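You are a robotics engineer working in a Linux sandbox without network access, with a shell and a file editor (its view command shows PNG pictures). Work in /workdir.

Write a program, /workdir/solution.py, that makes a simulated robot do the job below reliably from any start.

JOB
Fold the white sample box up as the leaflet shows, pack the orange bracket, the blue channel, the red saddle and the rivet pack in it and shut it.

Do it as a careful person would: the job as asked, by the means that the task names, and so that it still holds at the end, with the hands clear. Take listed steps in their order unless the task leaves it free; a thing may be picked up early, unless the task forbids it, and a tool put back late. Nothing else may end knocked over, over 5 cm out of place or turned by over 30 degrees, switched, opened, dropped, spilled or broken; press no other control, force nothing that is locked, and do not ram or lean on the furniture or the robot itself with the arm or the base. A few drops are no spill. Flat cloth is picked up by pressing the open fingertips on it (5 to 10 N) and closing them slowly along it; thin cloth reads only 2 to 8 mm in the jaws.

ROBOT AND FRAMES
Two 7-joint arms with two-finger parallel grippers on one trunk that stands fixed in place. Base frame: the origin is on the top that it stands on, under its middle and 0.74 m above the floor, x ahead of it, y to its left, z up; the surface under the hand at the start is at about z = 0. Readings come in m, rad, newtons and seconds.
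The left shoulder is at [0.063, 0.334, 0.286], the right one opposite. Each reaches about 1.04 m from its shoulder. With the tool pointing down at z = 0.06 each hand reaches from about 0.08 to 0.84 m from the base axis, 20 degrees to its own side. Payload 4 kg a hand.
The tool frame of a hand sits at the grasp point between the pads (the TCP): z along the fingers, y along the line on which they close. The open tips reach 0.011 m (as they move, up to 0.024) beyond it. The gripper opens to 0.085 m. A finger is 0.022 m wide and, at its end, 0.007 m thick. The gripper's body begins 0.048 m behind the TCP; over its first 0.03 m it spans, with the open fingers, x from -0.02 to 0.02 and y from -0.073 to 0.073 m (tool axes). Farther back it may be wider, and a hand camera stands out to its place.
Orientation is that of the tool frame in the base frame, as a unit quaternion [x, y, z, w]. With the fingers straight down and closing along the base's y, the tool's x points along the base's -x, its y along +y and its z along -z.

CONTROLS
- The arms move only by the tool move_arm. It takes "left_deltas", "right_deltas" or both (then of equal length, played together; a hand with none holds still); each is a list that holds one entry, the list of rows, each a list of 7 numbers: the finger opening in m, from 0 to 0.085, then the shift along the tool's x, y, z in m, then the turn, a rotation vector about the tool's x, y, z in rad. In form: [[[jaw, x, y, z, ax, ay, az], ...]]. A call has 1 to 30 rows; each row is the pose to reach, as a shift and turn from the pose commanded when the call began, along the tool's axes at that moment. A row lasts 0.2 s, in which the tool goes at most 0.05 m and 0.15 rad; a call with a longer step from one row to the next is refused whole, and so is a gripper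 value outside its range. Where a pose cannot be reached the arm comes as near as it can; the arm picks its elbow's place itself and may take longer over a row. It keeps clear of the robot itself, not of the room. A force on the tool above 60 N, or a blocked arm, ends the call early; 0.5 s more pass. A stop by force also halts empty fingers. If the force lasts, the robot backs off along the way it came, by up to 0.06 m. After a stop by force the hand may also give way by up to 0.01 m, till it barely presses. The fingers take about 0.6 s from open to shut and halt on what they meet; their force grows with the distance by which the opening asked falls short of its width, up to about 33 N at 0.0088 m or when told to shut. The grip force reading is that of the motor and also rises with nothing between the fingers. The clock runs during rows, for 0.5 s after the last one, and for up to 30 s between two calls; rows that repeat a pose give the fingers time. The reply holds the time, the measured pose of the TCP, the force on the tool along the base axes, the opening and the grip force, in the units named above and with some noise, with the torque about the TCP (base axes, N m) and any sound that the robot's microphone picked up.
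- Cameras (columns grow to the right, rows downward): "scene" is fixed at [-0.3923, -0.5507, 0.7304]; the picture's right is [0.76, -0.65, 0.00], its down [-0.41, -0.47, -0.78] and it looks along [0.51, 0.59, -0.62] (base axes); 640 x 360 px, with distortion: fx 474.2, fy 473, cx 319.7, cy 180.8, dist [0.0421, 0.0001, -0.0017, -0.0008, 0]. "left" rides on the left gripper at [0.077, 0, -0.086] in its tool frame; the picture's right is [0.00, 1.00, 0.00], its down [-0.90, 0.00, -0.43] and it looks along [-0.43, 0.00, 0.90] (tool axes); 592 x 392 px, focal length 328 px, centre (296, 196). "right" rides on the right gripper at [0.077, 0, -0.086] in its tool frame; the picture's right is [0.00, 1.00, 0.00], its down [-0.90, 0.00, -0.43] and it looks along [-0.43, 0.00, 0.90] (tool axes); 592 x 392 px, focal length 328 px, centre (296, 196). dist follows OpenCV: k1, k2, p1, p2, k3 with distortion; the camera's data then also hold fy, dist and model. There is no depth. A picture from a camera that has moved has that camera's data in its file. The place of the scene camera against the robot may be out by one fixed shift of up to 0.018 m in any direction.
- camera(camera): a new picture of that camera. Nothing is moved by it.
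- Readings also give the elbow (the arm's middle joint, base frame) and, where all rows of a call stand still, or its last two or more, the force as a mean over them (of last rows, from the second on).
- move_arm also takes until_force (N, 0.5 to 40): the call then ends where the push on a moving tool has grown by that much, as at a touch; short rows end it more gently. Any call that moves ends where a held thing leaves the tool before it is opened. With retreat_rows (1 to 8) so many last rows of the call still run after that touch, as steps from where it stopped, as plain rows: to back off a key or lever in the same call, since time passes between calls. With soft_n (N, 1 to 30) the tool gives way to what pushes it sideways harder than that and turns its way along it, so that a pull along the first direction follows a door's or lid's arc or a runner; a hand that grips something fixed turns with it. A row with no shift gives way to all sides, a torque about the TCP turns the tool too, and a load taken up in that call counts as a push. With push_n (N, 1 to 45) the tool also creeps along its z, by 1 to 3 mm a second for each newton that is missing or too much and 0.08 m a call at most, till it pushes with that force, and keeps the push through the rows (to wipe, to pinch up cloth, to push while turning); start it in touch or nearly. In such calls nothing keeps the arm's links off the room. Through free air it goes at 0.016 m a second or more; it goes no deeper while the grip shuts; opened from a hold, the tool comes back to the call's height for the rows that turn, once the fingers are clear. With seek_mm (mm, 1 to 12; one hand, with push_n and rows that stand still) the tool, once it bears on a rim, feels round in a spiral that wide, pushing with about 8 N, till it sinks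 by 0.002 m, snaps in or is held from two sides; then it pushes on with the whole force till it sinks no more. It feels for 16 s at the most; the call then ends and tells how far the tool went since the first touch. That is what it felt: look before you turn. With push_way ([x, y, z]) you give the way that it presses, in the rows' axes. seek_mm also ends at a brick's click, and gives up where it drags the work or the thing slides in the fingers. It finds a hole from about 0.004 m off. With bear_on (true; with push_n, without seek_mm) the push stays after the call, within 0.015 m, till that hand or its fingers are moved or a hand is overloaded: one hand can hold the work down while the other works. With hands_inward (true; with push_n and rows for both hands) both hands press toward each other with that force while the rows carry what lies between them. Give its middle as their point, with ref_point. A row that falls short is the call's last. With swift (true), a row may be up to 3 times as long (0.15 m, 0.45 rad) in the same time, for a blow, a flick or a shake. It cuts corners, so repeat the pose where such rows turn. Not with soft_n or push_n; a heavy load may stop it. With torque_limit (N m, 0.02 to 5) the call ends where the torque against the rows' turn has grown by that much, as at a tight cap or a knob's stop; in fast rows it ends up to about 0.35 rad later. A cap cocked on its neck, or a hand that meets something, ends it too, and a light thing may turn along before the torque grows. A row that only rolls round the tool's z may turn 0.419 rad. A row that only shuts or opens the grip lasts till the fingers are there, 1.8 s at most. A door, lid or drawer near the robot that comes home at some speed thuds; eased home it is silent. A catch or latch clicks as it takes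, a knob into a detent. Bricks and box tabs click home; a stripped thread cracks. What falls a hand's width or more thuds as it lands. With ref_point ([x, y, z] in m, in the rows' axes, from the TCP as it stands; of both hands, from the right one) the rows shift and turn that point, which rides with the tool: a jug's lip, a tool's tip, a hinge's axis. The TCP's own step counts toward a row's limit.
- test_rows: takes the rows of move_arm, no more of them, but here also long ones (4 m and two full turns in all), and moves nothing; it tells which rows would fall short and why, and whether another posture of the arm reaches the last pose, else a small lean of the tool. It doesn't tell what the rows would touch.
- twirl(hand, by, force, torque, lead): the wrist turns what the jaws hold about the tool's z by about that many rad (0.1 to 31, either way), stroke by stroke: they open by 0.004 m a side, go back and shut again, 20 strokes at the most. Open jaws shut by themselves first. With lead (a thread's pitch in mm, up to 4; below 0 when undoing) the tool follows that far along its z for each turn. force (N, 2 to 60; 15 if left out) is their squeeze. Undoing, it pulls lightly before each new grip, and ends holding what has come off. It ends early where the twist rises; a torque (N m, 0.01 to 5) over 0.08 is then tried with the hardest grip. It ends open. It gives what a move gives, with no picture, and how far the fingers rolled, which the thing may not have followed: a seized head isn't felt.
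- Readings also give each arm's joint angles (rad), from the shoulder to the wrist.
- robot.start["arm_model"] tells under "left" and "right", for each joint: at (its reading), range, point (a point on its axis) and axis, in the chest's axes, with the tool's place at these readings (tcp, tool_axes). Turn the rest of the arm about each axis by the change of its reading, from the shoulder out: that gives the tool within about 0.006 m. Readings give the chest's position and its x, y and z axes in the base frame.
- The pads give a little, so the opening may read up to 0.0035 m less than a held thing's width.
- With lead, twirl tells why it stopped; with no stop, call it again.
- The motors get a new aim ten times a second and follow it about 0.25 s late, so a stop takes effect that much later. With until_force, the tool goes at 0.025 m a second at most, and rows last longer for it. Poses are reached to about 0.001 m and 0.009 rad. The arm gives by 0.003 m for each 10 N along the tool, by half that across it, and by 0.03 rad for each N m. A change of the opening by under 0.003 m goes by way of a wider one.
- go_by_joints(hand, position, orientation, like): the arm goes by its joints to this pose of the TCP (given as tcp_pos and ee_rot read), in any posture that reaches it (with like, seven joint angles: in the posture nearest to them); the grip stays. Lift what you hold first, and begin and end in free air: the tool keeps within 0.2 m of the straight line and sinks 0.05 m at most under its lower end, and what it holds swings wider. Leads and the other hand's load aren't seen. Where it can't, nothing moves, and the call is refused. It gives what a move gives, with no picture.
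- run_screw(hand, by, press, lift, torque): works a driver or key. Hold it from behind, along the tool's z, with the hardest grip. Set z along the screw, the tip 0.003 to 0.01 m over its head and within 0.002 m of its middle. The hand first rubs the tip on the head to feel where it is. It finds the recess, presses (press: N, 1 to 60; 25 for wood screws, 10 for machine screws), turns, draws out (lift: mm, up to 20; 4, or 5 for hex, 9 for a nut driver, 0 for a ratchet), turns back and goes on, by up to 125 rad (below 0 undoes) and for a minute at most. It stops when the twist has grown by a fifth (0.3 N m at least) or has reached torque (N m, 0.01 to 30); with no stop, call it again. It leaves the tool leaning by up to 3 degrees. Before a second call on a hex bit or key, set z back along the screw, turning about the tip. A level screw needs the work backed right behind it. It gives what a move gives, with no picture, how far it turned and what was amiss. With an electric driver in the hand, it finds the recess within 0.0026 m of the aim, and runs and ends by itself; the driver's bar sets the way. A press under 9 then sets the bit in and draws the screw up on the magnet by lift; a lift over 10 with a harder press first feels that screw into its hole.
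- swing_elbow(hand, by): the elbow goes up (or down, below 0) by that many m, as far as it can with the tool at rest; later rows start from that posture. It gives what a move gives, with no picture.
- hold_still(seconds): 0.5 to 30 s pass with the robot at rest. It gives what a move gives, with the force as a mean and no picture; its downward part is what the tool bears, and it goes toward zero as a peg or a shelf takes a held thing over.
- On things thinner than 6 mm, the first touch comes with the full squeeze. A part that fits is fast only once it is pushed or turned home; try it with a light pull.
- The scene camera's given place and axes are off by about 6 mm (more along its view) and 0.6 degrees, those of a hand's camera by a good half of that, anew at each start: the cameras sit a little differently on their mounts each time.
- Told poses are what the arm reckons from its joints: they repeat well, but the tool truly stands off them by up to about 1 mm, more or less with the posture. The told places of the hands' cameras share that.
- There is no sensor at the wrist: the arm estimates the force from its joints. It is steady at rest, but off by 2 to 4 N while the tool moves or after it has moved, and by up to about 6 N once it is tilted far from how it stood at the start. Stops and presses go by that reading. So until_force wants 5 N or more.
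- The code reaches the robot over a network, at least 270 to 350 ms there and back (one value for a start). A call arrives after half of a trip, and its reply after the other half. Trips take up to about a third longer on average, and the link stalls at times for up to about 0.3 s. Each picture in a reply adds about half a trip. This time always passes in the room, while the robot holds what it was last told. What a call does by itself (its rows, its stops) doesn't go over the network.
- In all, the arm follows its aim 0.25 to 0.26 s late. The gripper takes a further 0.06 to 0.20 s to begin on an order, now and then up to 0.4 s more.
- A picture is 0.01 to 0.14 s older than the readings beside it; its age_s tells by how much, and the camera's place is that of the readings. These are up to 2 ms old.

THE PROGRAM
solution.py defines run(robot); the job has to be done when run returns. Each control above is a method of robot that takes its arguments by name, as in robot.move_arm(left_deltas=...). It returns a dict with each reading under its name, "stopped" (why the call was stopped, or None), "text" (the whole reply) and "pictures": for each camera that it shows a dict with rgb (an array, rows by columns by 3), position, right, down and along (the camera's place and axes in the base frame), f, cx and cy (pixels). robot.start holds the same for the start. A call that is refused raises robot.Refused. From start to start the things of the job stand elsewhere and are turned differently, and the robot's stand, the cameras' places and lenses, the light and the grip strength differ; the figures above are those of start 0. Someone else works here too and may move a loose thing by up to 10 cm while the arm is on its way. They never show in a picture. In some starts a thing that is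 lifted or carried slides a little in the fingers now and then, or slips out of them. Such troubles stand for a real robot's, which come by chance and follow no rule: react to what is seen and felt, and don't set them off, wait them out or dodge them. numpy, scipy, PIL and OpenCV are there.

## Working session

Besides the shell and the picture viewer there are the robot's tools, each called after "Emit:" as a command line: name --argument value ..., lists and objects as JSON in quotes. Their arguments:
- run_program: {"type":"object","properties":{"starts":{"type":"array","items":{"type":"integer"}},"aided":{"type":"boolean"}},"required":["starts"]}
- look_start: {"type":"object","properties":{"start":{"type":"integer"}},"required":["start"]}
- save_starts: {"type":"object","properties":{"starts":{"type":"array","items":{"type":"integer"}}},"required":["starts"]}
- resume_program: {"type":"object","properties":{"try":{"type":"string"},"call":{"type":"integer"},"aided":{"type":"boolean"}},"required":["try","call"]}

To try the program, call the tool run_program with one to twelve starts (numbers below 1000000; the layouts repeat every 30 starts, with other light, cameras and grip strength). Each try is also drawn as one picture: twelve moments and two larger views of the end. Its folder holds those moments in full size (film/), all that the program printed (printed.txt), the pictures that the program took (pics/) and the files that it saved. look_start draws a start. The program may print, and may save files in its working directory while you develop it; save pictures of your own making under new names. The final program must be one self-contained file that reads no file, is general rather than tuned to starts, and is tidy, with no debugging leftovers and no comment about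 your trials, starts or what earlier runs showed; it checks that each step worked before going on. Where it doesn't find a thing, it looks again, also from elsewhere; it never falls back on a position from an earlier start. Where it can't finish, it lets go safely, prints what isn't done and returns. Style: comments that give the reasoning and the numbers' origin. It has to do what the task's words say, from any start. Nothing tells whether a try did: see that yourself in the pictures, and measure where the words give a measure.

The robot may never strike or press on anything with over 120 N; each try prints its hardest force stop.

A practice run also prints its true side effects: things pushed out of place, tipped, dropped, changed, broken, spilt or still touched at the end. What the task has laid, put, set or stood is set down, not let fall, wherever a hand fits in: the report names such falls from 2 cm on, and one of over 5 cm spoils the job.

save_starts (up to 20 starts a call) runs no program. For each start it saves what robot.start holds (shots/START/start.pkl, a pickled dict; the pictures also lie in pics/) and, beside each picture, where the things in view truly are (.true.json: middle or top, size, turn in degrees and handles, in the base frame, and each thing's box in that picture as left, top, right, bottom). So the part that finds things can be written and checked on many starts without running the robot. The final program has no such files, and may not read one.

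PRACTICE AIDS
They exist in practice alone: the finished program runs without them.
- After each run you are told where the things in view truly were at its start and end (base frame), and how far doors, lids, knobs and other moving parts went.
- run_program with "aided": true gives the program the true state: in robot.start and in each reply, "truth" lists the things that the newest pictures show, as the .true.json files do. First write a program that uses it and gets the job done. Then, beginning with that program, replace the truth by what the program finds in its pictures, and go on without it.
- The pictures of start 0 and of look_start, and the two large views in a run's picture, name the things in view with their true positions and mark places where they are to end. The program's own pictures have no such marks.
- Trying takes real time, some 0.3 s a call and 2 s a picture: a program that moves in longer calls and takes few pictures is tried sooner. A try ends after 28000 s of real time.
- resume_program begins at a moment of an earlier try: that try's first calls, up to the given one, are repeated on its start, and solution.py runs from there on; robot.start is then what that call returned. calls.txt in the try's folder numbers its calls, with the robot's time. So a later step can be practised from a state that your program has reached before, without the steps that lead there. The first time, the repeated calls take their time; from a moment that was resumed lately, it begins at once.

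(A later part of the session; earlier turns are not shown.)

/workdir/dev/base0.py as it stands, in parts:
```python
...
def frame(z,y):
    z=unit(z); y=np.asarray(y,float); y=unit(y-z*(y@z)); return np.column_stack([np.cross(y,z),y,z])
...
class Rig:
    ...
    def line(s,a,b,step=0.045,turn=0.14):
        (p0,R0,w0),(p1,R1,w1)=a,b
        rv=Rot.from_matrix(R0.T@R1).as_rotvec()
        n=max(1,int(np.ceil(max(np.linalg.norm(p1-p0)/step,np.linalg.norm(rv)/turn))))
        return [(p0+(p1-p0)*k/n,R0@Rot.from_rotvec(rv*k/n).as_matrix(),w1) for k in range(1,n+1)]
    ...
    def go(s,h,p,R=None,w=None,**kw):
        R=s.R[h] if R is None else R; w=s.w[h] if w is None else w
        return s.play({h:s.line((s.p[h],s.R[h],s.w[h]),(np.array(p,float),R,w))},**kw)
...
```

```bash
cd /workdir; ls -R runs/003_start24 | head -80; head -c 7000 runs/003_start24/printed.txt; cut -c1-200 runs/003_start24/calls.txt | head
```

```text
runs/003_start24:
calls.txt
film
film.png
pics
printed.txt
solution.py

runs/003_start24/film:
00_0s.png
01_6s.png
02_6s.png
03_12s.png
04_12s.png
05_18s.png
06_18s.png
07_24s.png
08_24s.png
09_30s.png
10_30s.png
11_33s.png

runs/003_start24/pics:
000_left.json
000_left.png
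000_right.json
000_right.png
000_scene.json
000_scene.png
005_right.json
005_right.png
007_right.json
007_right.png
010_right.json
010_right.png
012_right.json
012_right.png
015_right.json
015_right.png
017_right.json
017_right.png
021_right.json
021_right.png
024_right.json
024_right.png
028_right.json
028_right.png
031_right.json
031_right.png
['Refused', 'start']
time: 1.7
left_tcp_pos: [0.3989, 0.4504, 0.3507]
left_ee_rot: [0.001, 1.0, -0.002, 0.002]
left_ft_force: [-0.5, 0.6, 1.5]
left_moment: [-0.17, -0.26, 0.05]
left_width: 0.0851
left_grip_force: 0.1
left_joint angles: [-1.337, 0.389, -1.401, 1.571, 0.38, 1.503, 3.067]
left_elbow: [0.0849, 0.482, 0.6779]
right_tcp_pos: [0.5366, -0.0851, 0.2831]
right_ee_rot: [0.0, 1.0, 0.0, 0.0]
right_ft_force: [0.3, -0.1, 0.7]
right_moment: [-0.02, -0.04, 0.01]
right_width: 0.0851
right_grip_force: 0.1
right_joint angles: [0.213, 0.618, -0.508, 1.147, 0.286, 1.443, 2.466]
right_elbow: [0.297, -0.2849, 0.6313]
left joints allow a turn about the tool's z of: [0.698, -6.283]
chest position: [0.0002, -0.0001, 0.2858]
chest axes: [[1.0, 0.0001, 0.0], [-0.0001, 1.0, 0.0], [0.0, 0.0, 1.0]]
dict_keys(['stopped', 'text', 'time', 'left_tcp_pos', 'left_ee_rot', 'left_ft_force', 'left_moment', 'left_width', 'left_grip_force', 'left_joint angles', 'left_elbow', 'right_tcp_pos', 'right_ee_rot', 'right_ft_force', 'right_moment', 'right_width', 'right_grip_force', 'right_joint angles', 'right_elbow', "left joints allow a turn about the tool's z of", 'chest position', 'chest axes', 'truth', 'pictures']) dict_keys([])
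[0.55807627 0.093      0.2801605 ] [0.5584, 0.0927, 0.2813]
[ 0.55807627 -0.117       0.2801605 ] [0.5582, -0.1171, 0.2803]
[0.50508743 0.093      0.20741311] [0.5053, 0.0934, 0.2072]
[ 0.50508743 -0.117       0.20741311] [0.5048, -0.1172, 0.2072]
[0.45798624 0.093      0.14274876] [0.4582, 0.0931, 0.1432]
[ 0.45798624 -0.117       0.14274876] [0.4581, -0.116, 0.1425]
taken dict_keys(['stopped', 'text', 'taken', 'truth', 'pictures'])
every row is in reach
[ 0.27254597 -0.07        0.30924911] time: 24.4
left_tcp_pos: [0.3996, 0.4506, 0.3494]
left_ee_rot: [0.0, 1.0, 0.0, 0.0]
left_ft_force: [1.0, 0.6, 2.7]
left_moment: [-0.08, 0.06, 0.13]
left_width: 0.0851
left_grip_force: 0.0
left_joint angles: [-1.323, 0.391, -1.391, 1.569, 0.384, 1.504, 3.061]
left_elbow: [0.087, 0.482, 0.677]
right_tcp_pos: [0.2726, -0.0691, 0.3093]
right_ee_rot: [-0.001, 0.976, 0.0, -0.218]
right_ft_force: [-0.1, -0.5, 0.3]
right_moment: [0.11, -0.19, -0.11]
right_width: 0.0851
right_grip_force: 0.0
right_joint angles: [0.061, 0.456, -0.883, 1.538, -0.003, 1.573, 2.208]
right_elbow: [0.241, -0.3271, 0.6661]
right joints allow a turn about the tool's z of: [5.76, -1.92]
chest position: [0.0002, -0.0001, 0.2858]
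chest axes: [[1.0, 0.0, 0.0], [0.0, 1.0, 0.0], [0.0, 0.0, 1.0]]
[{'name': 'white sample box', 'centre': [0.153, -0.07, 0.002], 'size': [0.193, 0.118, 0.003], 'yaw': -92.0, 'tilt': 0, 'foot_top_z': [0.0, 0.003]}, {'name': 'orange bracket', 'centre': [0.356, 0.232, 0.014], 'size': [0.05, 0.032, 0.028], 'yaw': 97.0, 'tilt': 0, 'foot_top_z': [0.0, 0.028]}, {'name': 'white sample box inside', 'top': [0.155, -0.07, 0.003], 'size': [0.166, 0.081], 'yaw': -92.0}, {'name': 'blue channel', 'centre': [0.17, 0.259, 0.012], 'size': [0.06, 0.03, 0.024], 'yaw': 124.0, 'tilt': 0, 'foot_top_z': [0.0, 0.024]}, {'name': 'red saddle', 'centre': [0.139, -0.24, 0.012], 'size': [0.03, 0.056, 0.024], 'yaw': 133.0, 'tilt': 0, 'foot_top_z': [0.0, 0.024]}, {'name': 'rivet pack', 'centre': [0.063, 0.207, 0.012], 'size': [0.055, 0.034, 0.024], 'yaw': -91.0, 'tilt': 0, 'foot_top_z': [0.0, 0.024]}, {'name': 'white sample box lid', 'centre': [0.305, -0.077, 0.002], 'moves': 'turns', 'axis': [-0.04, -1.0, 0.0], 'pivot': [0.251, -0.074, 0.002], 'now': -0.0, 'shut_open': [90.0, 0.0]}, {'name': 'white sample box back wall', 'centre': [0.232, -0.074, 0.002], 'moves': 'turns', 'axis': [-0.04, -1.0, 0.0], 'pivot': [0.212, -0.073, 0.002], 'now': -0.0, 'shut_open': [90.0, 0.0]}, {'name': 'white sample box lid flap', 'centre': [0.374, -0.08, 0.002], 'handles': [[0.382, -0.08, 0.002]], 'moves': 'turns', 'axis': [-0.04, -1.0, 0.0], 'pivot': [0.359, -0.079, 0.002], 'now': 0.0, 'shut_open': [90.0, 0.0]}, {'name': 'white sample box left lid wing', 'centre': [0.312, 0.029, 0.002], 'handles': [[0.321, 0.038, 0.002]], 'moves': 'turns', 'axis': [1.0, -0.04, 0.0], 'pivot': [0.309, 0.015, 0.002], 'now': 0.0, 'shut_open': [90.0, 0.0]}, {'name': 'white sample box left back ear', 'centre': [0.236, 0.042, 0.002], 'handles': [[0.252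, 0.034, 0.002]], 'moves': 'turns', 'axis': [-0.04, -1.0, 0.0], 'pivot': [0.214, 0.044, 0.002], 'now': 0.0, 'shut_open': [90.0, 0.0]}, {'name': 'white sample box right lid wing', 'centre': [0.303, -0.183, 0.002], 'handles': [[0.311, -0.192, 0.002]], 'moves': 'turns', 'axis': [-1.0, 0.04, 0.0], 'pivot': [0.301, -0.169, 0.002], 'now': 0.0, 'shut_open': [90.0, 0.0]}, {'name': 'leaflet', 'centre': [0.518, -0.012, 0.133], 'size': [0.42, 0.193, 0.265], 'yaw': -90.0, 'tilt': 0, 'foot_top_z': [0.0, 0.265]}, {'name': 'white sample box right back ear', 'centre': [0.226, -0.189, 0.002], 'handles': [[0.242, -0.186, 0.002]], 'moves': 'turns', 'axis': [-0.04, -1.0, 0.0], 'pivot': [0.204, -0.189, 0.002], 'now': 0.0, 'shut_open': [90.0, 0.0]}, {'name': 'white sample box left side', 'centre': [0.158, 0.046, 0.002], 'moves': 'turns', 'axis': [1.0, -0.04, 0.0], 'pivot': [0.157, 0.026, 0.002], 'now': 0.0, 'shut_open': [90.0, 0.0]}, {'name': 'white sample box right side', 'centre': [0.148, -0.186, 0.002], 'moves': 'turns', 'axis': [-1.0, 0.04, 0.0], 'pivot': [0.149, -0.167, 0.002], 'now': 0.0, 'shut_open': [90.0, 0.0]}]
every row is in reach
[ 0.14254597 -0.07        0.08924911] time: 27.3
left_tcp_pos: [0.3997, 0.4505, 0.3494]
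left_ee_rot: [0.0, 1.0, 0.0, 0.0]
left_ft_force: [0.4, 1.2, 2.1]
left_moment: [-0.18, -0.01, 0.11]
left_width: 0.0851
left_grip_force: 0.1
left_joint angles: [-1.323, 0.391, -1.391, 1.569, 0.384, 1.504, 3.061]
left_elbow: [0.0878, 0.482, 0.6769]
right_tcp_pos: [0.1426, -0.0693, 0.0891]
right_ee_rot: [-0.002, 0.975, -0.001, -0.221]
right_ft_force: [-1.1, -0.9, 0.7]
right_moment: [0.21, -0.31, 0.1]
right_width: 0.0851
right_grip_force: 0.2
right_joint angles: [0.321, 0.667, -0.782, 2.173, 0.112, 0.707, 2.012]
right_elbow: [0.3061, -0.2559, 0.619]
right joints allow a turn about the tool's z of: [6.283, -2.443]
chest position: [0.0002, -0.0001, 0.2858]
chest axes: [[1.0, 0.0, 0.0], [0.0, 1.0, 0.0], [0.0, 0.0, 1.0]]
every row is in reach
[ 0.23254597 -0.07        0.08924911] time: 30.3
left_tcp_pos: [0.3997, 0.4505, 0.3493]
left_ee_rot: [0.0, 1.0, 0.0, 0.0]
left_ft_force: [0.6, 0.9, 2.7]
left_moment: [-0.12, 0.06, 0.09]
left_width: 0.0851
left_grip_force: 0.1
left_joint angles: [-1.323, 0.391, -1.391, 1.569, 0.384, 1.504, 3.061]
left_elbow: [0.0878, 0.482, 0.6769]
right_tcp_pos: [0.2324, -0.0687, 0.0897]
right_ee_rot: [-0.001, 0.976, 0.001, -0.219]
right_ft_force: [-0.2, -1.2, 0.3]
right_moment: [-0.03, -0.24, 0.14]
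right_width: 0.0851
right_grip_force: 0.0
right_joint angles: [0.216, 0.73, -0.724, 1.972, 0.161, 0.89, 2.154]
right_elbow: [0.3321, -0.2769, 0.602]
right joints allow a turn about the tool's z of: [6.283, -2.094]
chest position: [0.0002, -0.0001, 0.2858]
chest axes: [[1.0, 0.0, 0.0], [0.0, 1.0, 0.0], [0.0, 0.0,1 1.7 s move_arm
2 3.6 s move_arm
3 6.4 s move_arm
4 6.8 s camera
5 9.5 s move_arm
6 9.9 s camera
7 12.2 s move_arm
8 12.6 s camera
9 14.6 s move_arm
10 14.9 s camera
```

```bash
cd /workdir && cat > /tmp/m.py <<'E'
import cv2,numpy as np
d='runs/003_start24/pics/'
def L(n): 
    im=cv2.imread(d+f'{n:03d}_right.png')[::-1,::-1]; im=cv2.convertScaleAbs(im,alpha=1.5); return cv2.resize(im,None,fx=1.6,fy=1.6,interpolation=cv2.INTER_CUBIC)
cv2.imwrite('v/a.png',np.vstack([np.hstack([L(5),L(7)]),np.hstack([L(10),L(12)])]))
cv2.imwrite('v/b.png',np.vstack([np.hstack([L(15),L(17)])]))
cv2.imwrite('v/c.png',np.vstack([np.hstack([L(21),L(24)]),np.hstack([L(28),L(31)])]))
E
python3 /tmp/m.py
```

```text
(no output)
```

View /workdir/v/a.png

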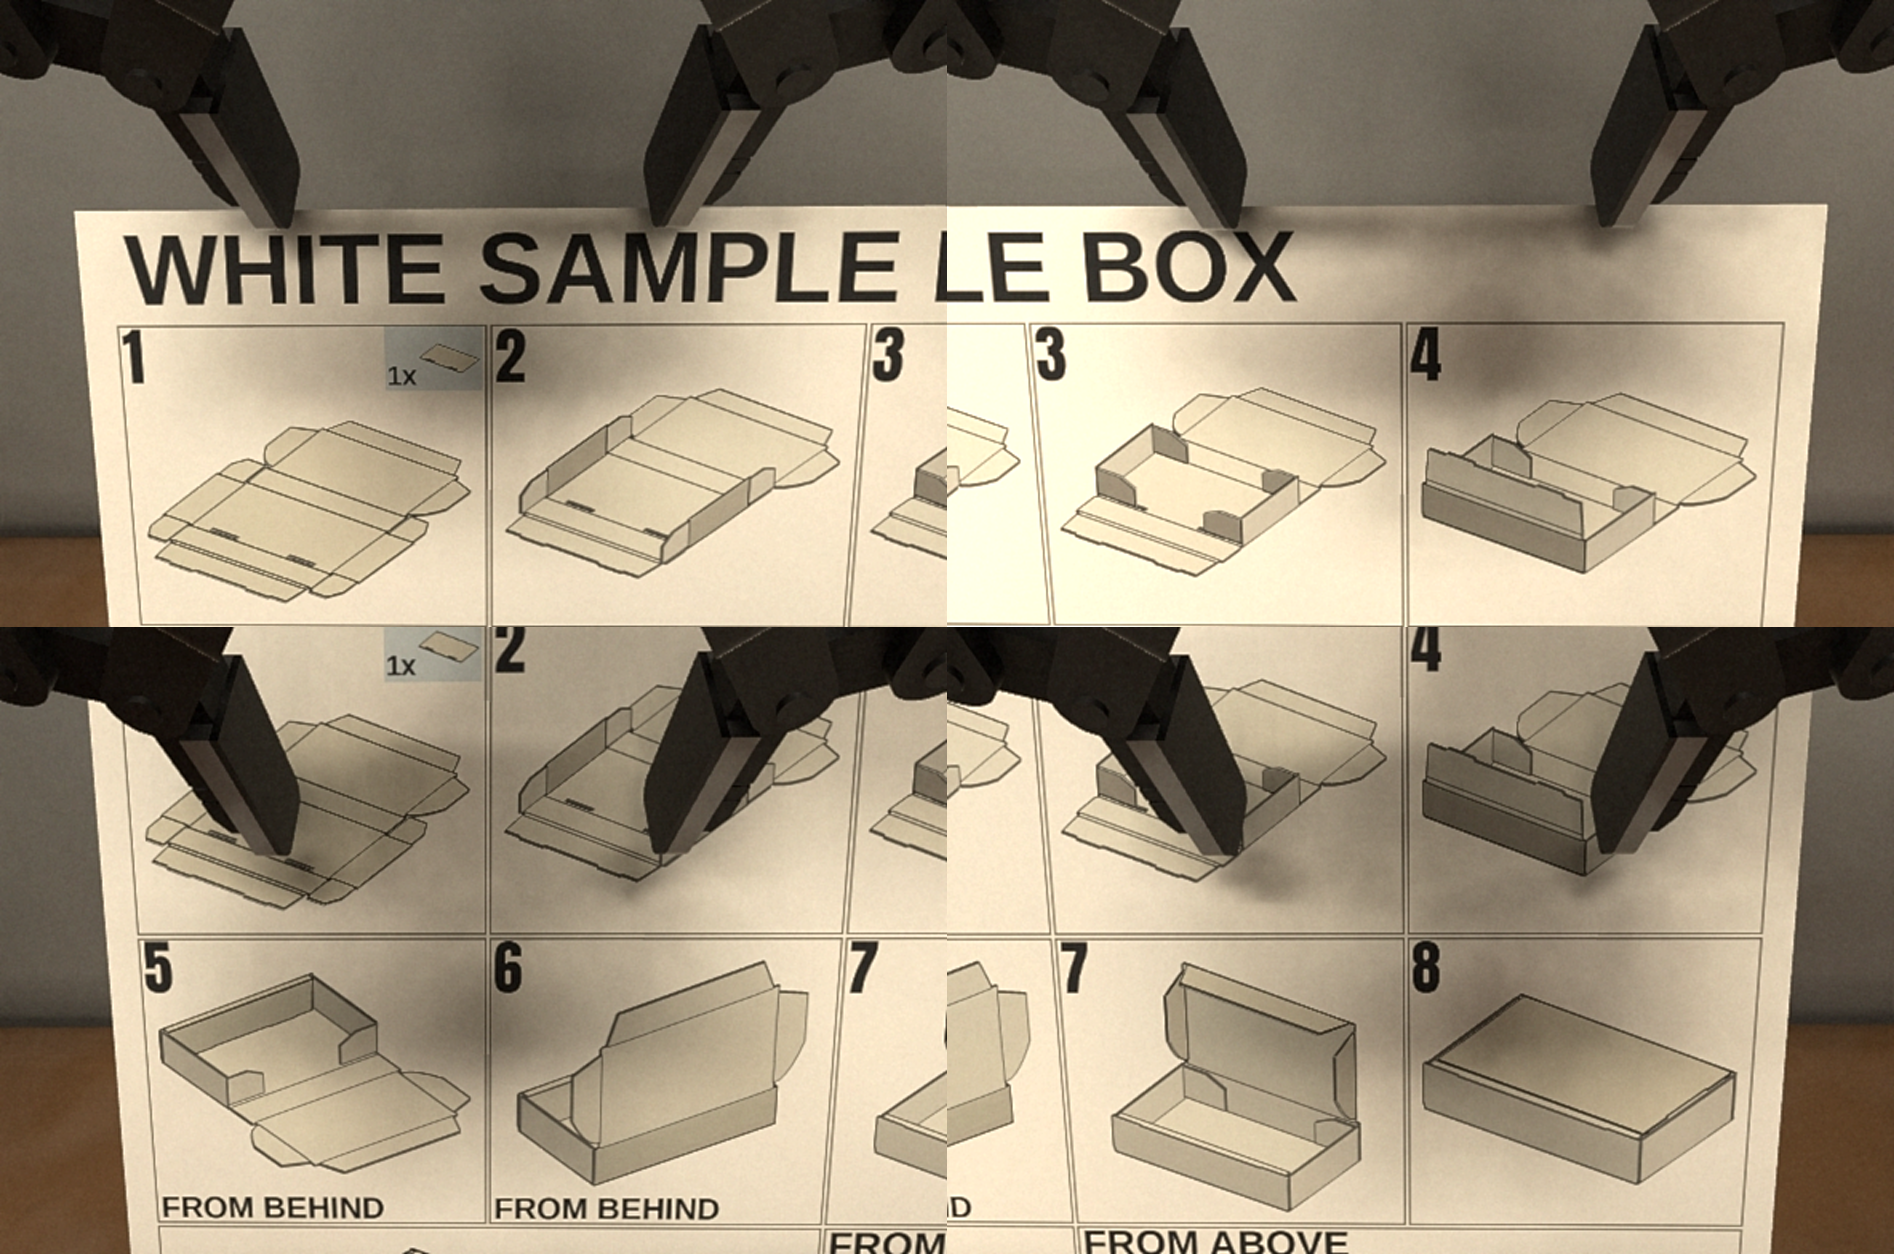

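View /workdir/v/b.png

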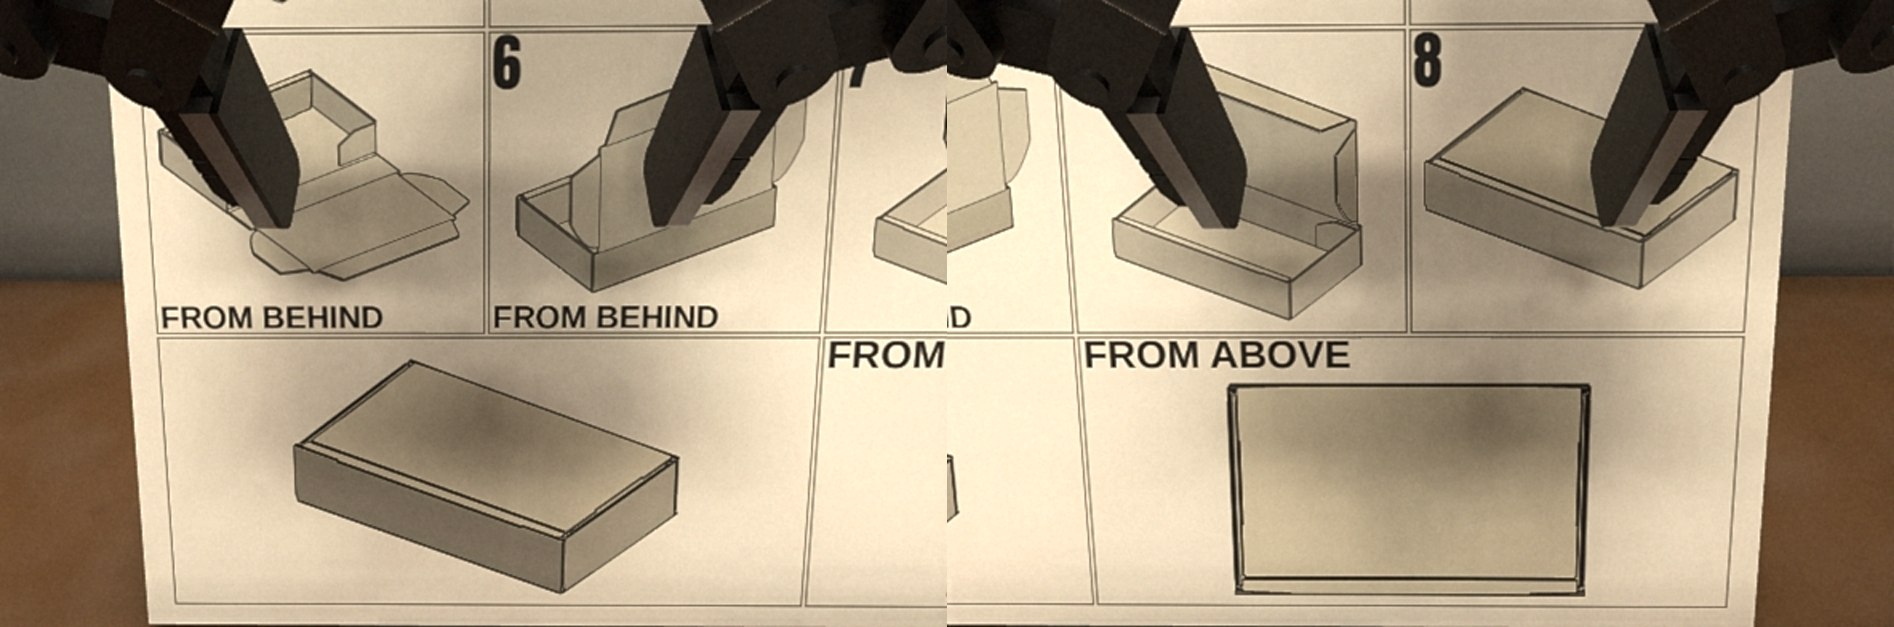

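View /workdir/v/c.png

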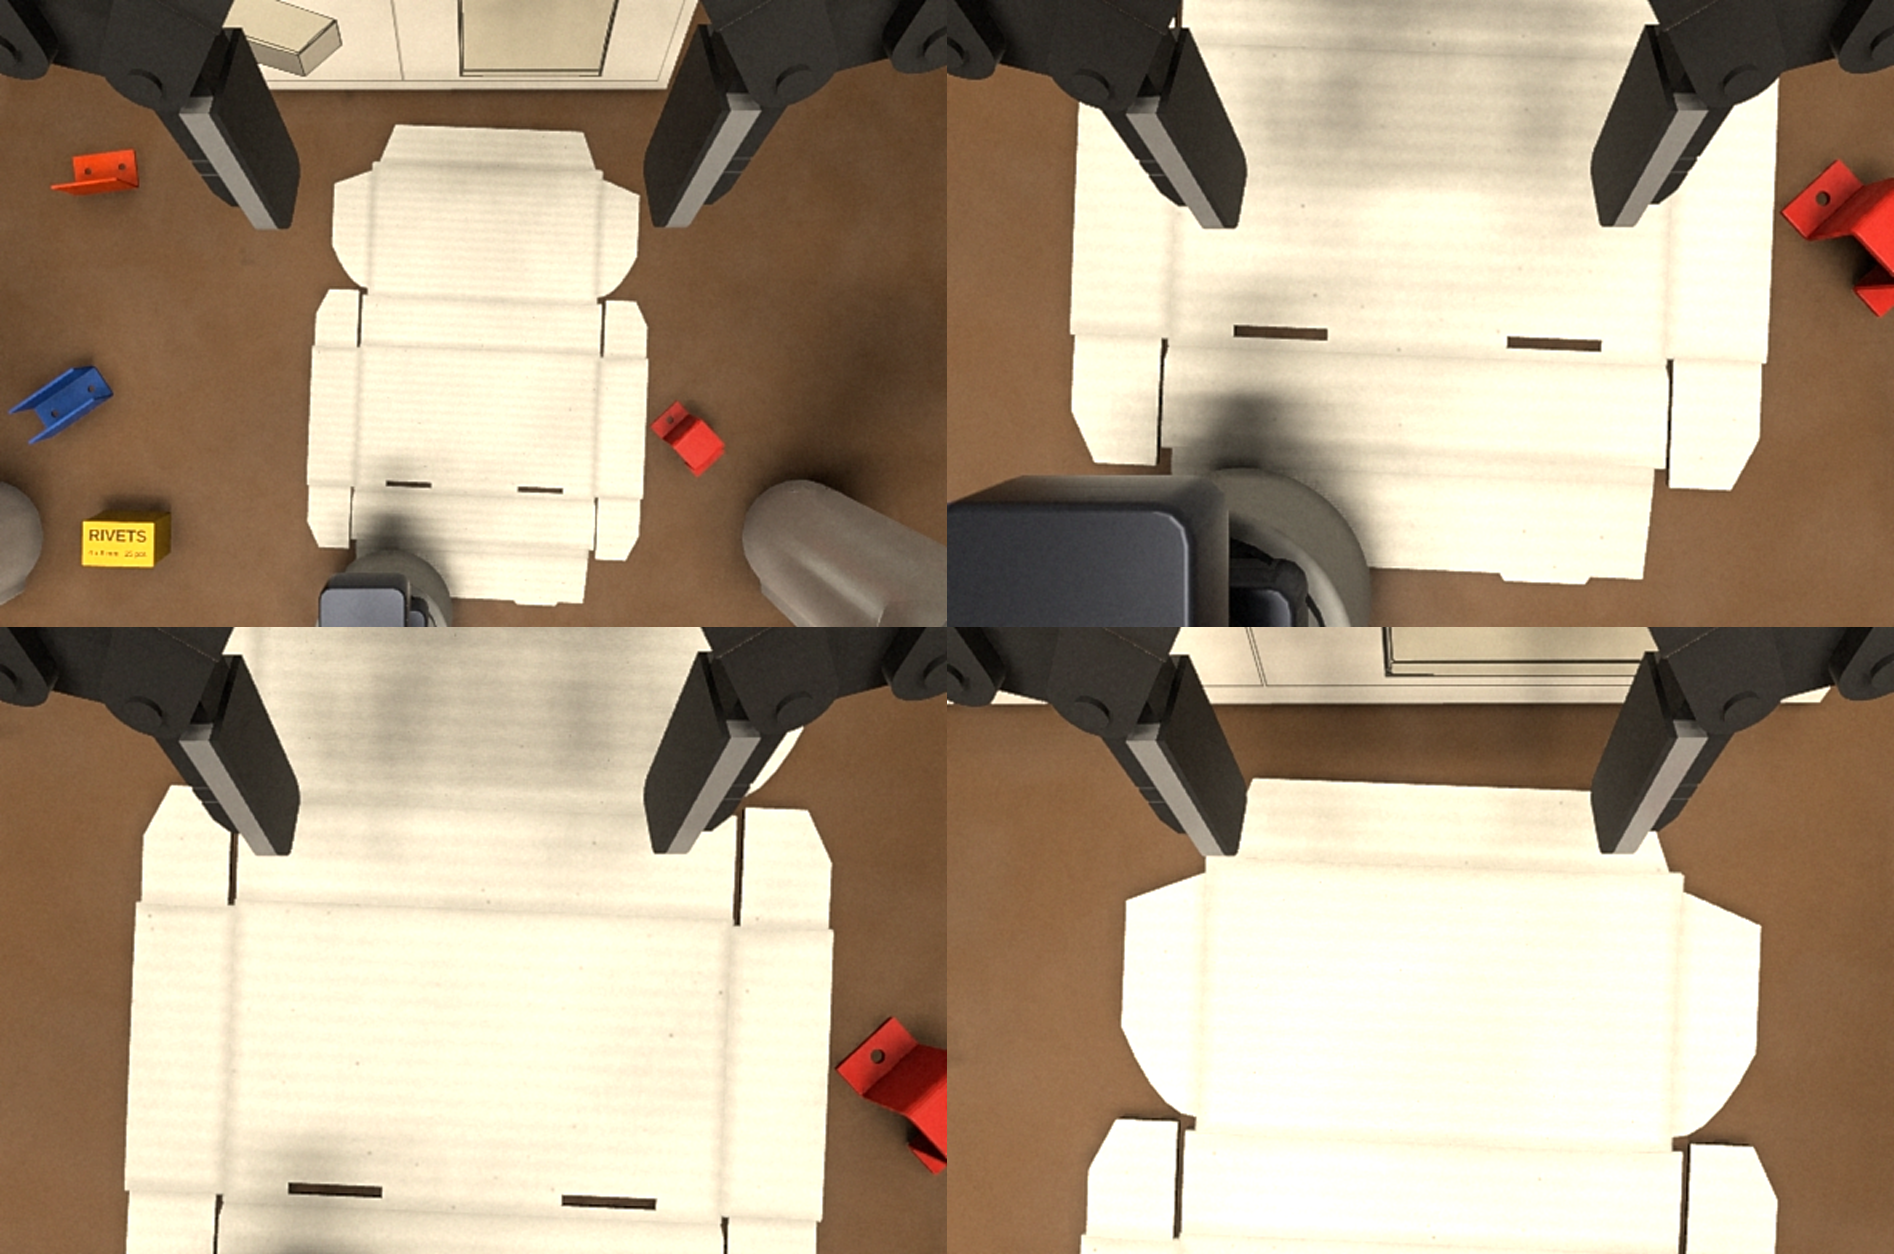

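```bash
cd /workdir && cat > dev/tools.py <<'E'
import cv2,json,numpy as np
def load(path):
    d=json.load(open(path+'.json')); d={k:(np.array(v) if isinstance(v,list) else v) for k,v in d.items()}
    d['rgb']=cv2.imread(path+'.png')[:,:,::-1].copy(); return d
def proj(c,P):
    d=np.asarray(P,float)-c['position']; z=d@c['along']; x=d@c['right']/z; y=d@c['down']/z
    if 'dist' in c:
        k1,k2,p1,p2,k3=c['dist']; r=x*x+y*y; g=1+k1*r+k2*r*r+k3*r**3
        x,y=x*g+2*p1*x*y+p2*(r+2*x*x),y*g+p1*(r+2*y*y)+2*p2*x*y
    return np.stack([c['cx']+c['f']*x,c['cy']+c.get('fy',c['f'])*y],-1)
E
cat > /tmp/m.py <<'E'
import sys; sys.path.insert(0,'dev')
from tools import *
d='runs/003_start24/pics/'
a=np.radians(-2.4); o=np.array([0.153,-0.0705,0.003]); U=np.array([np.cos(a),np.sin(a),0]); V=np.array([-U[1],U[0],0])
res=0.00025
us=np.arange(-0.16,0.25,res); vs=np.arange(0.15,-0.15,-res)
P=o+us[None,:,None]*U+vs[:,None,None]*V
out=np.zeros((len(vs),len(us),3),np.uint8)
for n,(u0,u1) in ((24,(-1,-0.03)),(28,(-0.03,0.075)),(31,(0.075,1))):
    c=load(d+f'{n:03d}_right'); m=(proj(c,P)-0.5).astype(np.float32)
    im=cv2.remap(c['rgb'],m[...,0],m[...,1],cv2.INTER_CUBIC)
    k=(us>=u0)&(us<u1); out[:,k]=im[:,k]
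out=out[:,:,::-1].copy()
for u in range(-160,250,10):
    x=int(round((u/1000+0.16)/res)); cv2.line(out,(x,590),(x,610),(255,0,0),1); cv2.putText(out,str(u),(x-12,585 if u%20 else 625),0,0.4,(255,0,0),1)
    for v in range(-140,150,10):
        y=int(round((0.15-v/1000)/res)); cv2.circle(out,(x,y),1,(255,0,0),-1)
        if u==-160: cv2.putText(out,str(v),(3,y+4),0,0.4,(255,255,0),1)
cv2.imwrite('v/a.png',out)
E
python3 /tmp/m.py
```

```text
(no output)
```

View /workdir/v/a.png

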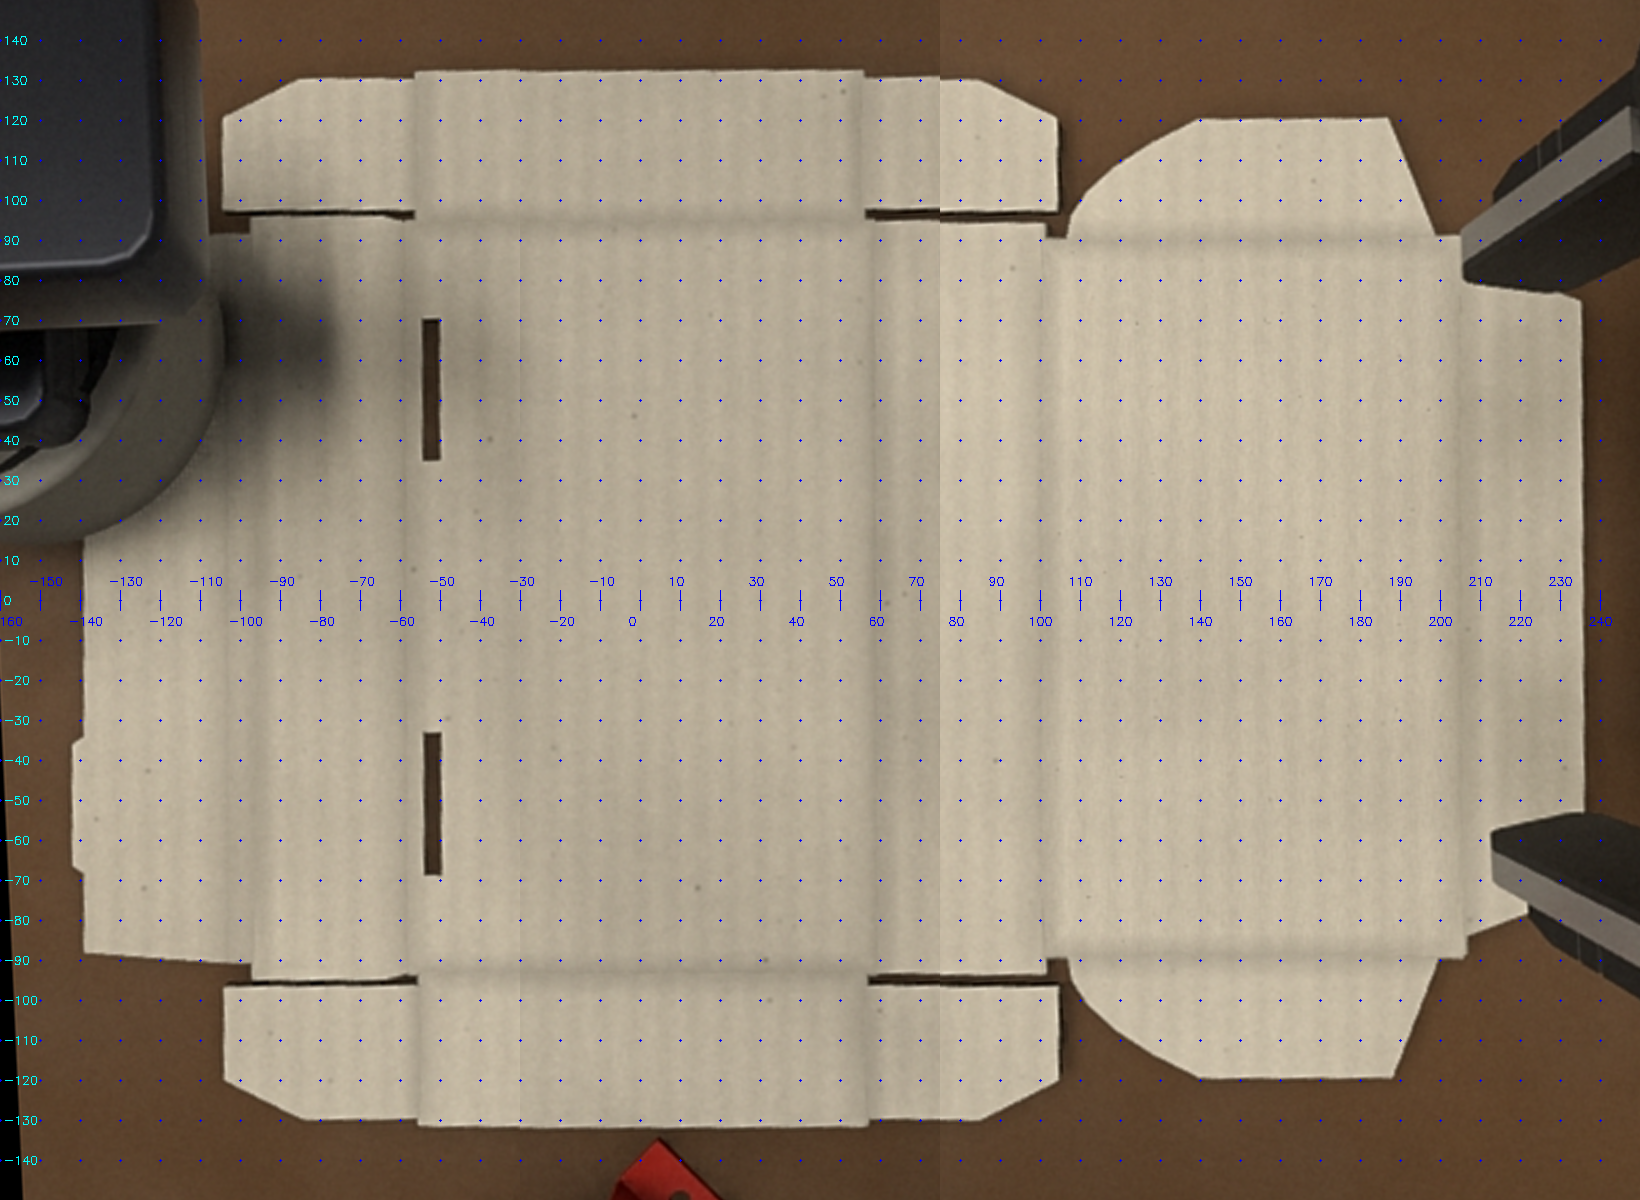

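```bash
cd /workdir && cat > /tmp/a.py <<'E'
import json,glob,numpy as np,collections
D=[]
for s in range(30):
    th={}
    for f in glob.glob(f'shots/{s}/pics/*.true.json'):
        for t in json.load(open(f))['things']: th[t['name']]=t
    pts={}
    for n,t in th.items():
        if n.startswith('white'):
            for k in('centre','pivot','top'):
                if k in t: pts[n[17:]+' '+k]=np.array(t[k][:2])
            if 'handles' in t: pts[n[17:]+' handle']=np.array(t['handles'][0][:2])
    D.append([pts,np.array(th['white sample box']['centre'][:2]),np.radians(th['white sample box']['yaw']+90),th])
R=lambda a:np.array([[np.cos(a),-np.sin(a)],[np.sin(a),np.cos(a)]])
for it in range(5):
    M=collections.defaultdict(list)
    for pts,o,a,_ in D:
        for k,p in pts.items(): M[k].append(R(a).T@(p-o))
    m={k:np.mean(v,0) for k,v in M.items()}
    for d in D:
        A=np.array([m[k] for k in d[0]]);B=np.array(list(d[0].values()))
        a,b=A-A.mean(0),B-B.mean(0)
        d[2]=np.arctan2((a[:,0]*b[:,1]-a[:,1]*b[:,0]).sum(),(a*b).sum()); d[1]=B.mean(0)-R(d[2])@A.mean(0)
for k in sorted(m): print(k,(m[k]*1000).round(1),(np.std(M[k],0)*1000).round(1),len(M[k]))
for s,(pts,o,a,th) in enumerate(D):
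    print(s,o.round(4),round(np.degrees(a),1),{n[:4]:(R(a).T@(np.array(t['centre'][:2])-o)*1000).round().astype(int).tolist() for n,t in th.items() if not n.startswith('white')})
json.dump({s:[*d[1],d[2]] for s,d in enumerate(D)},open('dev/boxposes.json','w'))
E
python3 /tmp/a.py; python3 -c "import mujoco; print(mujoco.__version__)"; MUJOCO_GL=osmesa python3 -c "
import mujoco
m=mujoco.MjModel.from_xml_string('<mujoco><worldbody><geom size=\"1\"/></worldbody></mujoco>')
r=mujoco.Renderer(m); print('ok')" 2>&1 | tail -1
```

```text
 centre [-0. -0.] [0.3 0.3] 30
back wall centre [78.6  0.2] [0.3 0.3] 19
back wall pivot [58.9  0.2] [0.2 0.3] 19
front wall centre [-78.9   0. ] [0.3 0.3] 14
front wall pivot [-59.1   0.1] [0.3 0.3] 14
inner wall centre [-1.241e+02 -1.000e-01] [0.3 0.3] 15
inner wall handle [-1.352e+02 -1.000e-01] [0.2 0.3] 15
inner wall pivot [-105.1   -0. ] [0.2 0.3] 15
inside top [1.6 0.2] [0.3 0.2] 29
left back ear centre [ 77.9 116. ] [0.2 0.3] 22
left back ear handle [ 94.2 108.1] [0.3 0.3] 22
left back ear pivot [ 55.5 117. ] [0.3 0.3] 22
left front ear centre [-80.1 115.9] [0.2 0.3] 15
left front ear handle [-98.3 107.7] [0.2 0.3] 15
left front ear pivot [-55.9 116.9] [0.2 0.3] 15
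left lid wing centre [154.4 106.4] [0.2 0.2] 15
left lid wing handle [163.  115.2] [0.2 0.3] 15
left lid wing pivot [152.3  92.2] [0.2 0.2] 15
left side centre [ -0.3 116.4] [0.3 0.3] 17
left side pivot [-0.1 96.5] [0.3 0.3] 17
lid centre [152.1   0.3] [0.2 0.3] 15
lid flap centre [221.3   0.3] [0.3 0.3] 15
lid flap handle [2.291e+02 2.000e-01] [0.2 0.2] 15
lid flap pivot [206.1   0.3] [0.3 0.2] 15
lid pivot [98.   0.2] [0.2 0.2] 15
right back ear centre [  77.9 -115.6] [0.3 0.3] 17
right back ear handle [  94.  -111.6] [0.2 0.3] 17
right back ear pivot [  55.6 -116.6] [0.3 0.3] 17
right front ear centre [ -80. -116.] [0.2 0.2] 14
right front ear handle [ -97.9 -111.8] [0.4 0.2] 14
right front ear pivot [ -55.6 -116.7] [0.3 0.3] 14
right lid wing centre [ 154.7 -105.9] [0.2 0.2] 15
right lid wing handle [ 163.1 -114.8] [0.3 0.3] 15
right lid wing pivot [152.4 -91.9] [0.3 0.2] 15
right side centre [-1.000e-01 -1.161e+02] [0.3 0.3] 19
right side pivot [ -0.1 -96.4] [0.3 0.3] 19
wall top centre [-101.8    0. ] [0.3 0.3] 15
wall top pivot [-98.1   0. ] [0.3 0.2] 15
0 [ 0.1169 -0.1592] -11.7 {'oran': [-177, 299], 'blue': [11, 255], 'red ': [106, -145], 'rive': [231, 257], 'leaf': [372, 17], 'duct': [307, 604]}
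1 [ 0.2093 -0.0027] -167.3 {'oran': [41, 188], 'blue': [98, 268], 'red ': [73, -267], 'rive': [242, 130]}
2 [0.1458 0.0032] -9.1 {'oran': [34, 195], 'blue': [-69, 224], 'red ': [-56, -213], 'rive': [135, 211], 'leaf': [332, 150], 'duct': [315, 523]}
3 [ 0.2557 -0.0199] 172.5 {'oran': [24, 363], 'blue': [170, 244], 'red ': [127, -206], 'rive': [-109, 205]}
4 [0.145  0.0881] -177.0 {'oran': [-59, 247], 'blue': [-56, 313], 'red ': [-155, -267], 'rive': [149, 256]}
5 [ 0.1274 -0.0041] -4.7 {'oran': [-139, 179], 'blue': [160, 254], 'red ': [58, -328], 'duct': [372, 506], 'leaf': [350, 63]}
6 [ 0.122  -0.1628] -15.0 {'oran': [12, 294], 'blue': [206, 365], 'red ': [119, -227], 'rive': [104, 276], 'leaf': [354, 77], 'duct': [266, 623]}
7 [ 0.2308 -0.011 ] 173.0 {'oran': [-62, 252], 'blue': [5, 249], 'red ': [125, -174], 'rive': [-141, 310]}
8 [ 0.1179 -0.1668] -2.0 {'oran': [189, 335], 'blue': [182, 418], 'rive': [145, 248], 'leaf': [362, 39], 'duct': [403, 551]}
9 [0.2244 0.0969] 161.0 {'oran': [-5, 323], 'blue': [-10, 219], 'red ': [103, -279], 'rive': [109, 240]}
10 [ 0.1626 -0.0548] 12.8 {'blue': [167, 222], 'red ': [-82, -159], 'rive': [222, 367], 'leaf': [326, -115], 'duct': [484, 428]}
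11 [ 0.1389 -0.0227] 8.4 {'oran': [113, 396], 'blue': [-6, 238], 'red ': [-84, -192], 'rive': [90, 230], 'leaf': [346, -109], 'duct': [469, 429]}
12 [0.1605 0.0874] -158.0 {'oran': [68, 255], 'blue': [135, 179], 'red ': [-140, -220], 'rive': [243, 248]}
13 [0.1262 0.1621] -10.1 {'oran': [26, 261], 'blue': [188, 314], 'red ': [17, -186], 'rive': [-11, 383], 'leaf': [368, 41], 'duct': [318, 573]}
14 [0.2402 0.1007] 172.2 {'oran': [54, 357], 'blue': [-19, 228], 'red ': [78, -197], 'rive': [156, 242]}
15 [ 0.1013 -0.1707] -112.9 {'oran': [-407, 169], 'red ': [153, 146], 'rive': [-335, -22], 'leaf': [-116, 332], 'duct': [-669, 194]}
16 [0.1898 0.0504] -177.8 {'oran': [-78, 377], 'blue': [-52, 271], 'red ': [102, -158], 'rive': [181, 276]}
17 [0.2261 0.1018] -172.9 {'oran': [95, 173], 'blue': [77, 292], 'red ': [-50, -210], 'rive': [243, 261]}
18 [0.196  0.0813] 165.8 {'oran': [107, 338], 'blue': [13, 179], 'red ': [19, -370], 'rive': [122, 226]}
19 [0.1428 0.0383] -16.4 {'oran': [-31, 266], 'blue': [2, 163], 'red ': [127, -202], 'rive': [-189, 147], 'leaf': [340, 93], 'duct': [259, 526]}
20 [0.1351 0.0783] 9.5 {'oran': [325, 212], 'blue': [154, 184], 'red ': [-38, -270], 'rive': [164, 265], 'duct': [480, 418], 'leaf': [341, -107]}
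21 [0.1597 0.0937] 159.9 {'oran': [-125, 261], 'blue': [-29, 244], 'red ': [49, -280], 'rive': [61, 271]}
22 [ 0.1199 -0.1588] 5.7 {'oran': [1, 362], 'blue': [181, 343], 'red ': [48, -188], 'rive': [78, 246], 'leaf': [364, -21], 'duct': [470, 485]}
23 [ 0.1493 -0.0595] 2.0 {'oran': [60, 279], 'blue': [-102, 241], 'red ': [-157, -137], 'rive': [188, 214], 'leaf': [357, 97], 'duct': [409, 516]}
24 [ 0.1531 -0.0703] -2.5 {'oran': [189, 311], 'blue': [2, 330], 'red ': [-7, -170], 'rive': [-102, 273], 'leaf': [362, 74], 'duct': [363, 557]}
25 [0.1233 0.0754] 3.5 {'oran': [246, 202], 'blue': [126, 312], 'red ': [-50, -260], 'rive': [112, 211], 'leaf': [395, 70], 'duct': [446, 469]}
26 [0.2001 0.1108] -171.0 {'oran': [95, 219], 'blue': [214, 296], 'red ': [-101, -230], 'rive': [212, 182]}
27 [ 0.1368 -0.0971] 7.4 {'oran': [13, 347], 'blue': [111, 266], 'red ': [3, -243], 'rive': [66, 198], 'leaf': [371, 25], 'duct': [460, 411]}
28 [0.1677 0.1188] -168.9 {'oran': [56, 310], 'blue': [12, 197], 'red ': [-26, -196], 'rive': [158, 270]}
29 [0.1989 0.1457] 169.4 {'oran': [-121, 215], 'blue': [16, 345], 'red ': [22, -166], 'rive': [32, 234]}
3.10.0
AttributeError: 'NoneType' object has no attribute 'glGetError'
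```

```bash
cd /workdir && cat >> dev/base0.py <<'E'
def tip(w): return 0.011+np.sqrt(0.0575**2-(w/2-0.0055)**2)-0.044
def Rz(a): return Rot.from_rotvec([0,0,a]).as_matrix()
PIV={'':(0,0),'back wall':(59,0),'front wall':(-59,0),'left side':(0,96.5),'right side':(0,-96.5)}
SH={'left side':'LS','right side':'RS','left front ear':'LF','right front ear':'RF','left back ear':'LB','right back ear':'RB','front wall':'FW','wall top':'WT','inner wall':'IW','back wall':'BW','lid':'LID','lid flap':'FL','left lid wing':'LW','right lid wing':'RW'}
def state(robot,tag='',cam='scene'):
    r=robot.camera(camera=cam); T={t['name']:t for t in r['truth']}
    b=T.get('white sample box',{})
    print(tag,'|',b.get('centre'),b.get('yaw'),b.get('tilt'),' '.join(f"{v}={T['white sample box '+k]['now']:.0f}" for k,v in SH.items() if 'white sample box '+k in T and abs(T['white sample box '+k]['now'])>0))
    return T
def rep(g,tag):
    r=g.last
    print(tag,r['time'],*[f"{h[0]} e={((np.array(r[h+'_tcp_pos'])-g.p[h])*1000).round(1).tolist()} F={r[h+'_ft_force']} w={r[h+'_width']}" for h in('left','right')],r['stopped'] or '',[l for l in r['text'].split('\n') if 'sound' in l or 'heard' in l] or '')
E
cat dev/base0.py > solution.py; cat >> solution.py <<'E'
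def run(robot):
    g=Rig(robot)
    o=np.array([0.2557,-0.0199,0]); B=Rz(np.radians(172.5))
    def P(t,R,w=0): 
        R=B@R; return (o+B@(np.array(t)/1000)-R[:,2]*tip(w),R,w)
    D=frame([0,0,-1],[0,-1,0])
    H=frame([0,np.sin(.5),-np.cos(.5)],[0,-1,0])
    g.go('right',*P([0,150,100],D))
    g.go('left',*P([0,-50,30],H)); rep(g,'above')
    g.go('left',*P([0,-50,12],H)); rep(g,'above')
    for z in (8,6,5,4,3,2):
        g.go('left',*P([0,-50,z],H)); rep(g,f'hold {z}')
    g.go('right',*P([0,140,10],D))
    for z in (3,1,0,-1,-2,1):
        g.go('right',*P([0,140,z],D)); rep(g,f'table {z}')
    state(robot,'0')
    for v in (146,144,142,141,140,139):
        g.go('right',*P([0,v,0.5],D)); rep(g,f'edge {v}')
E
python3 - <<'E'
s=open('/workdir/solution.py').read()
s=s.replace("[0,140,10]","[0,150,10]").replace("[0,140,z]","[0,150,z]")
s+='''
    state(robot,'edge')
    for a in (10,20,30,45,60):
        t=np.radians(a)
        g.go('right',*P([0,96.5+7+36*np.cos(t),0.5+36*np.sin(t)],D)); rep(g,f'arc {a}')
        state(robot,a)
    for v,z in ((115,25),(105,25),(95,25),(85,25),(80,20)):
        g.go('right',*P([0,v,z],D)); rep(g,f'push {v}')
        state(robot,'pushed')
        g.go('right',*P([0,140,25],D))
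        state(robot,'free')
        robot.hold_still(seconds=5)
        state(robot,'free 5s')
    robot.hold_still(seconds=30)
    state(robot,'free 30s')
'''
open('/workdir/solution.py','w').write(s)
E
```

```text
(no output)
```

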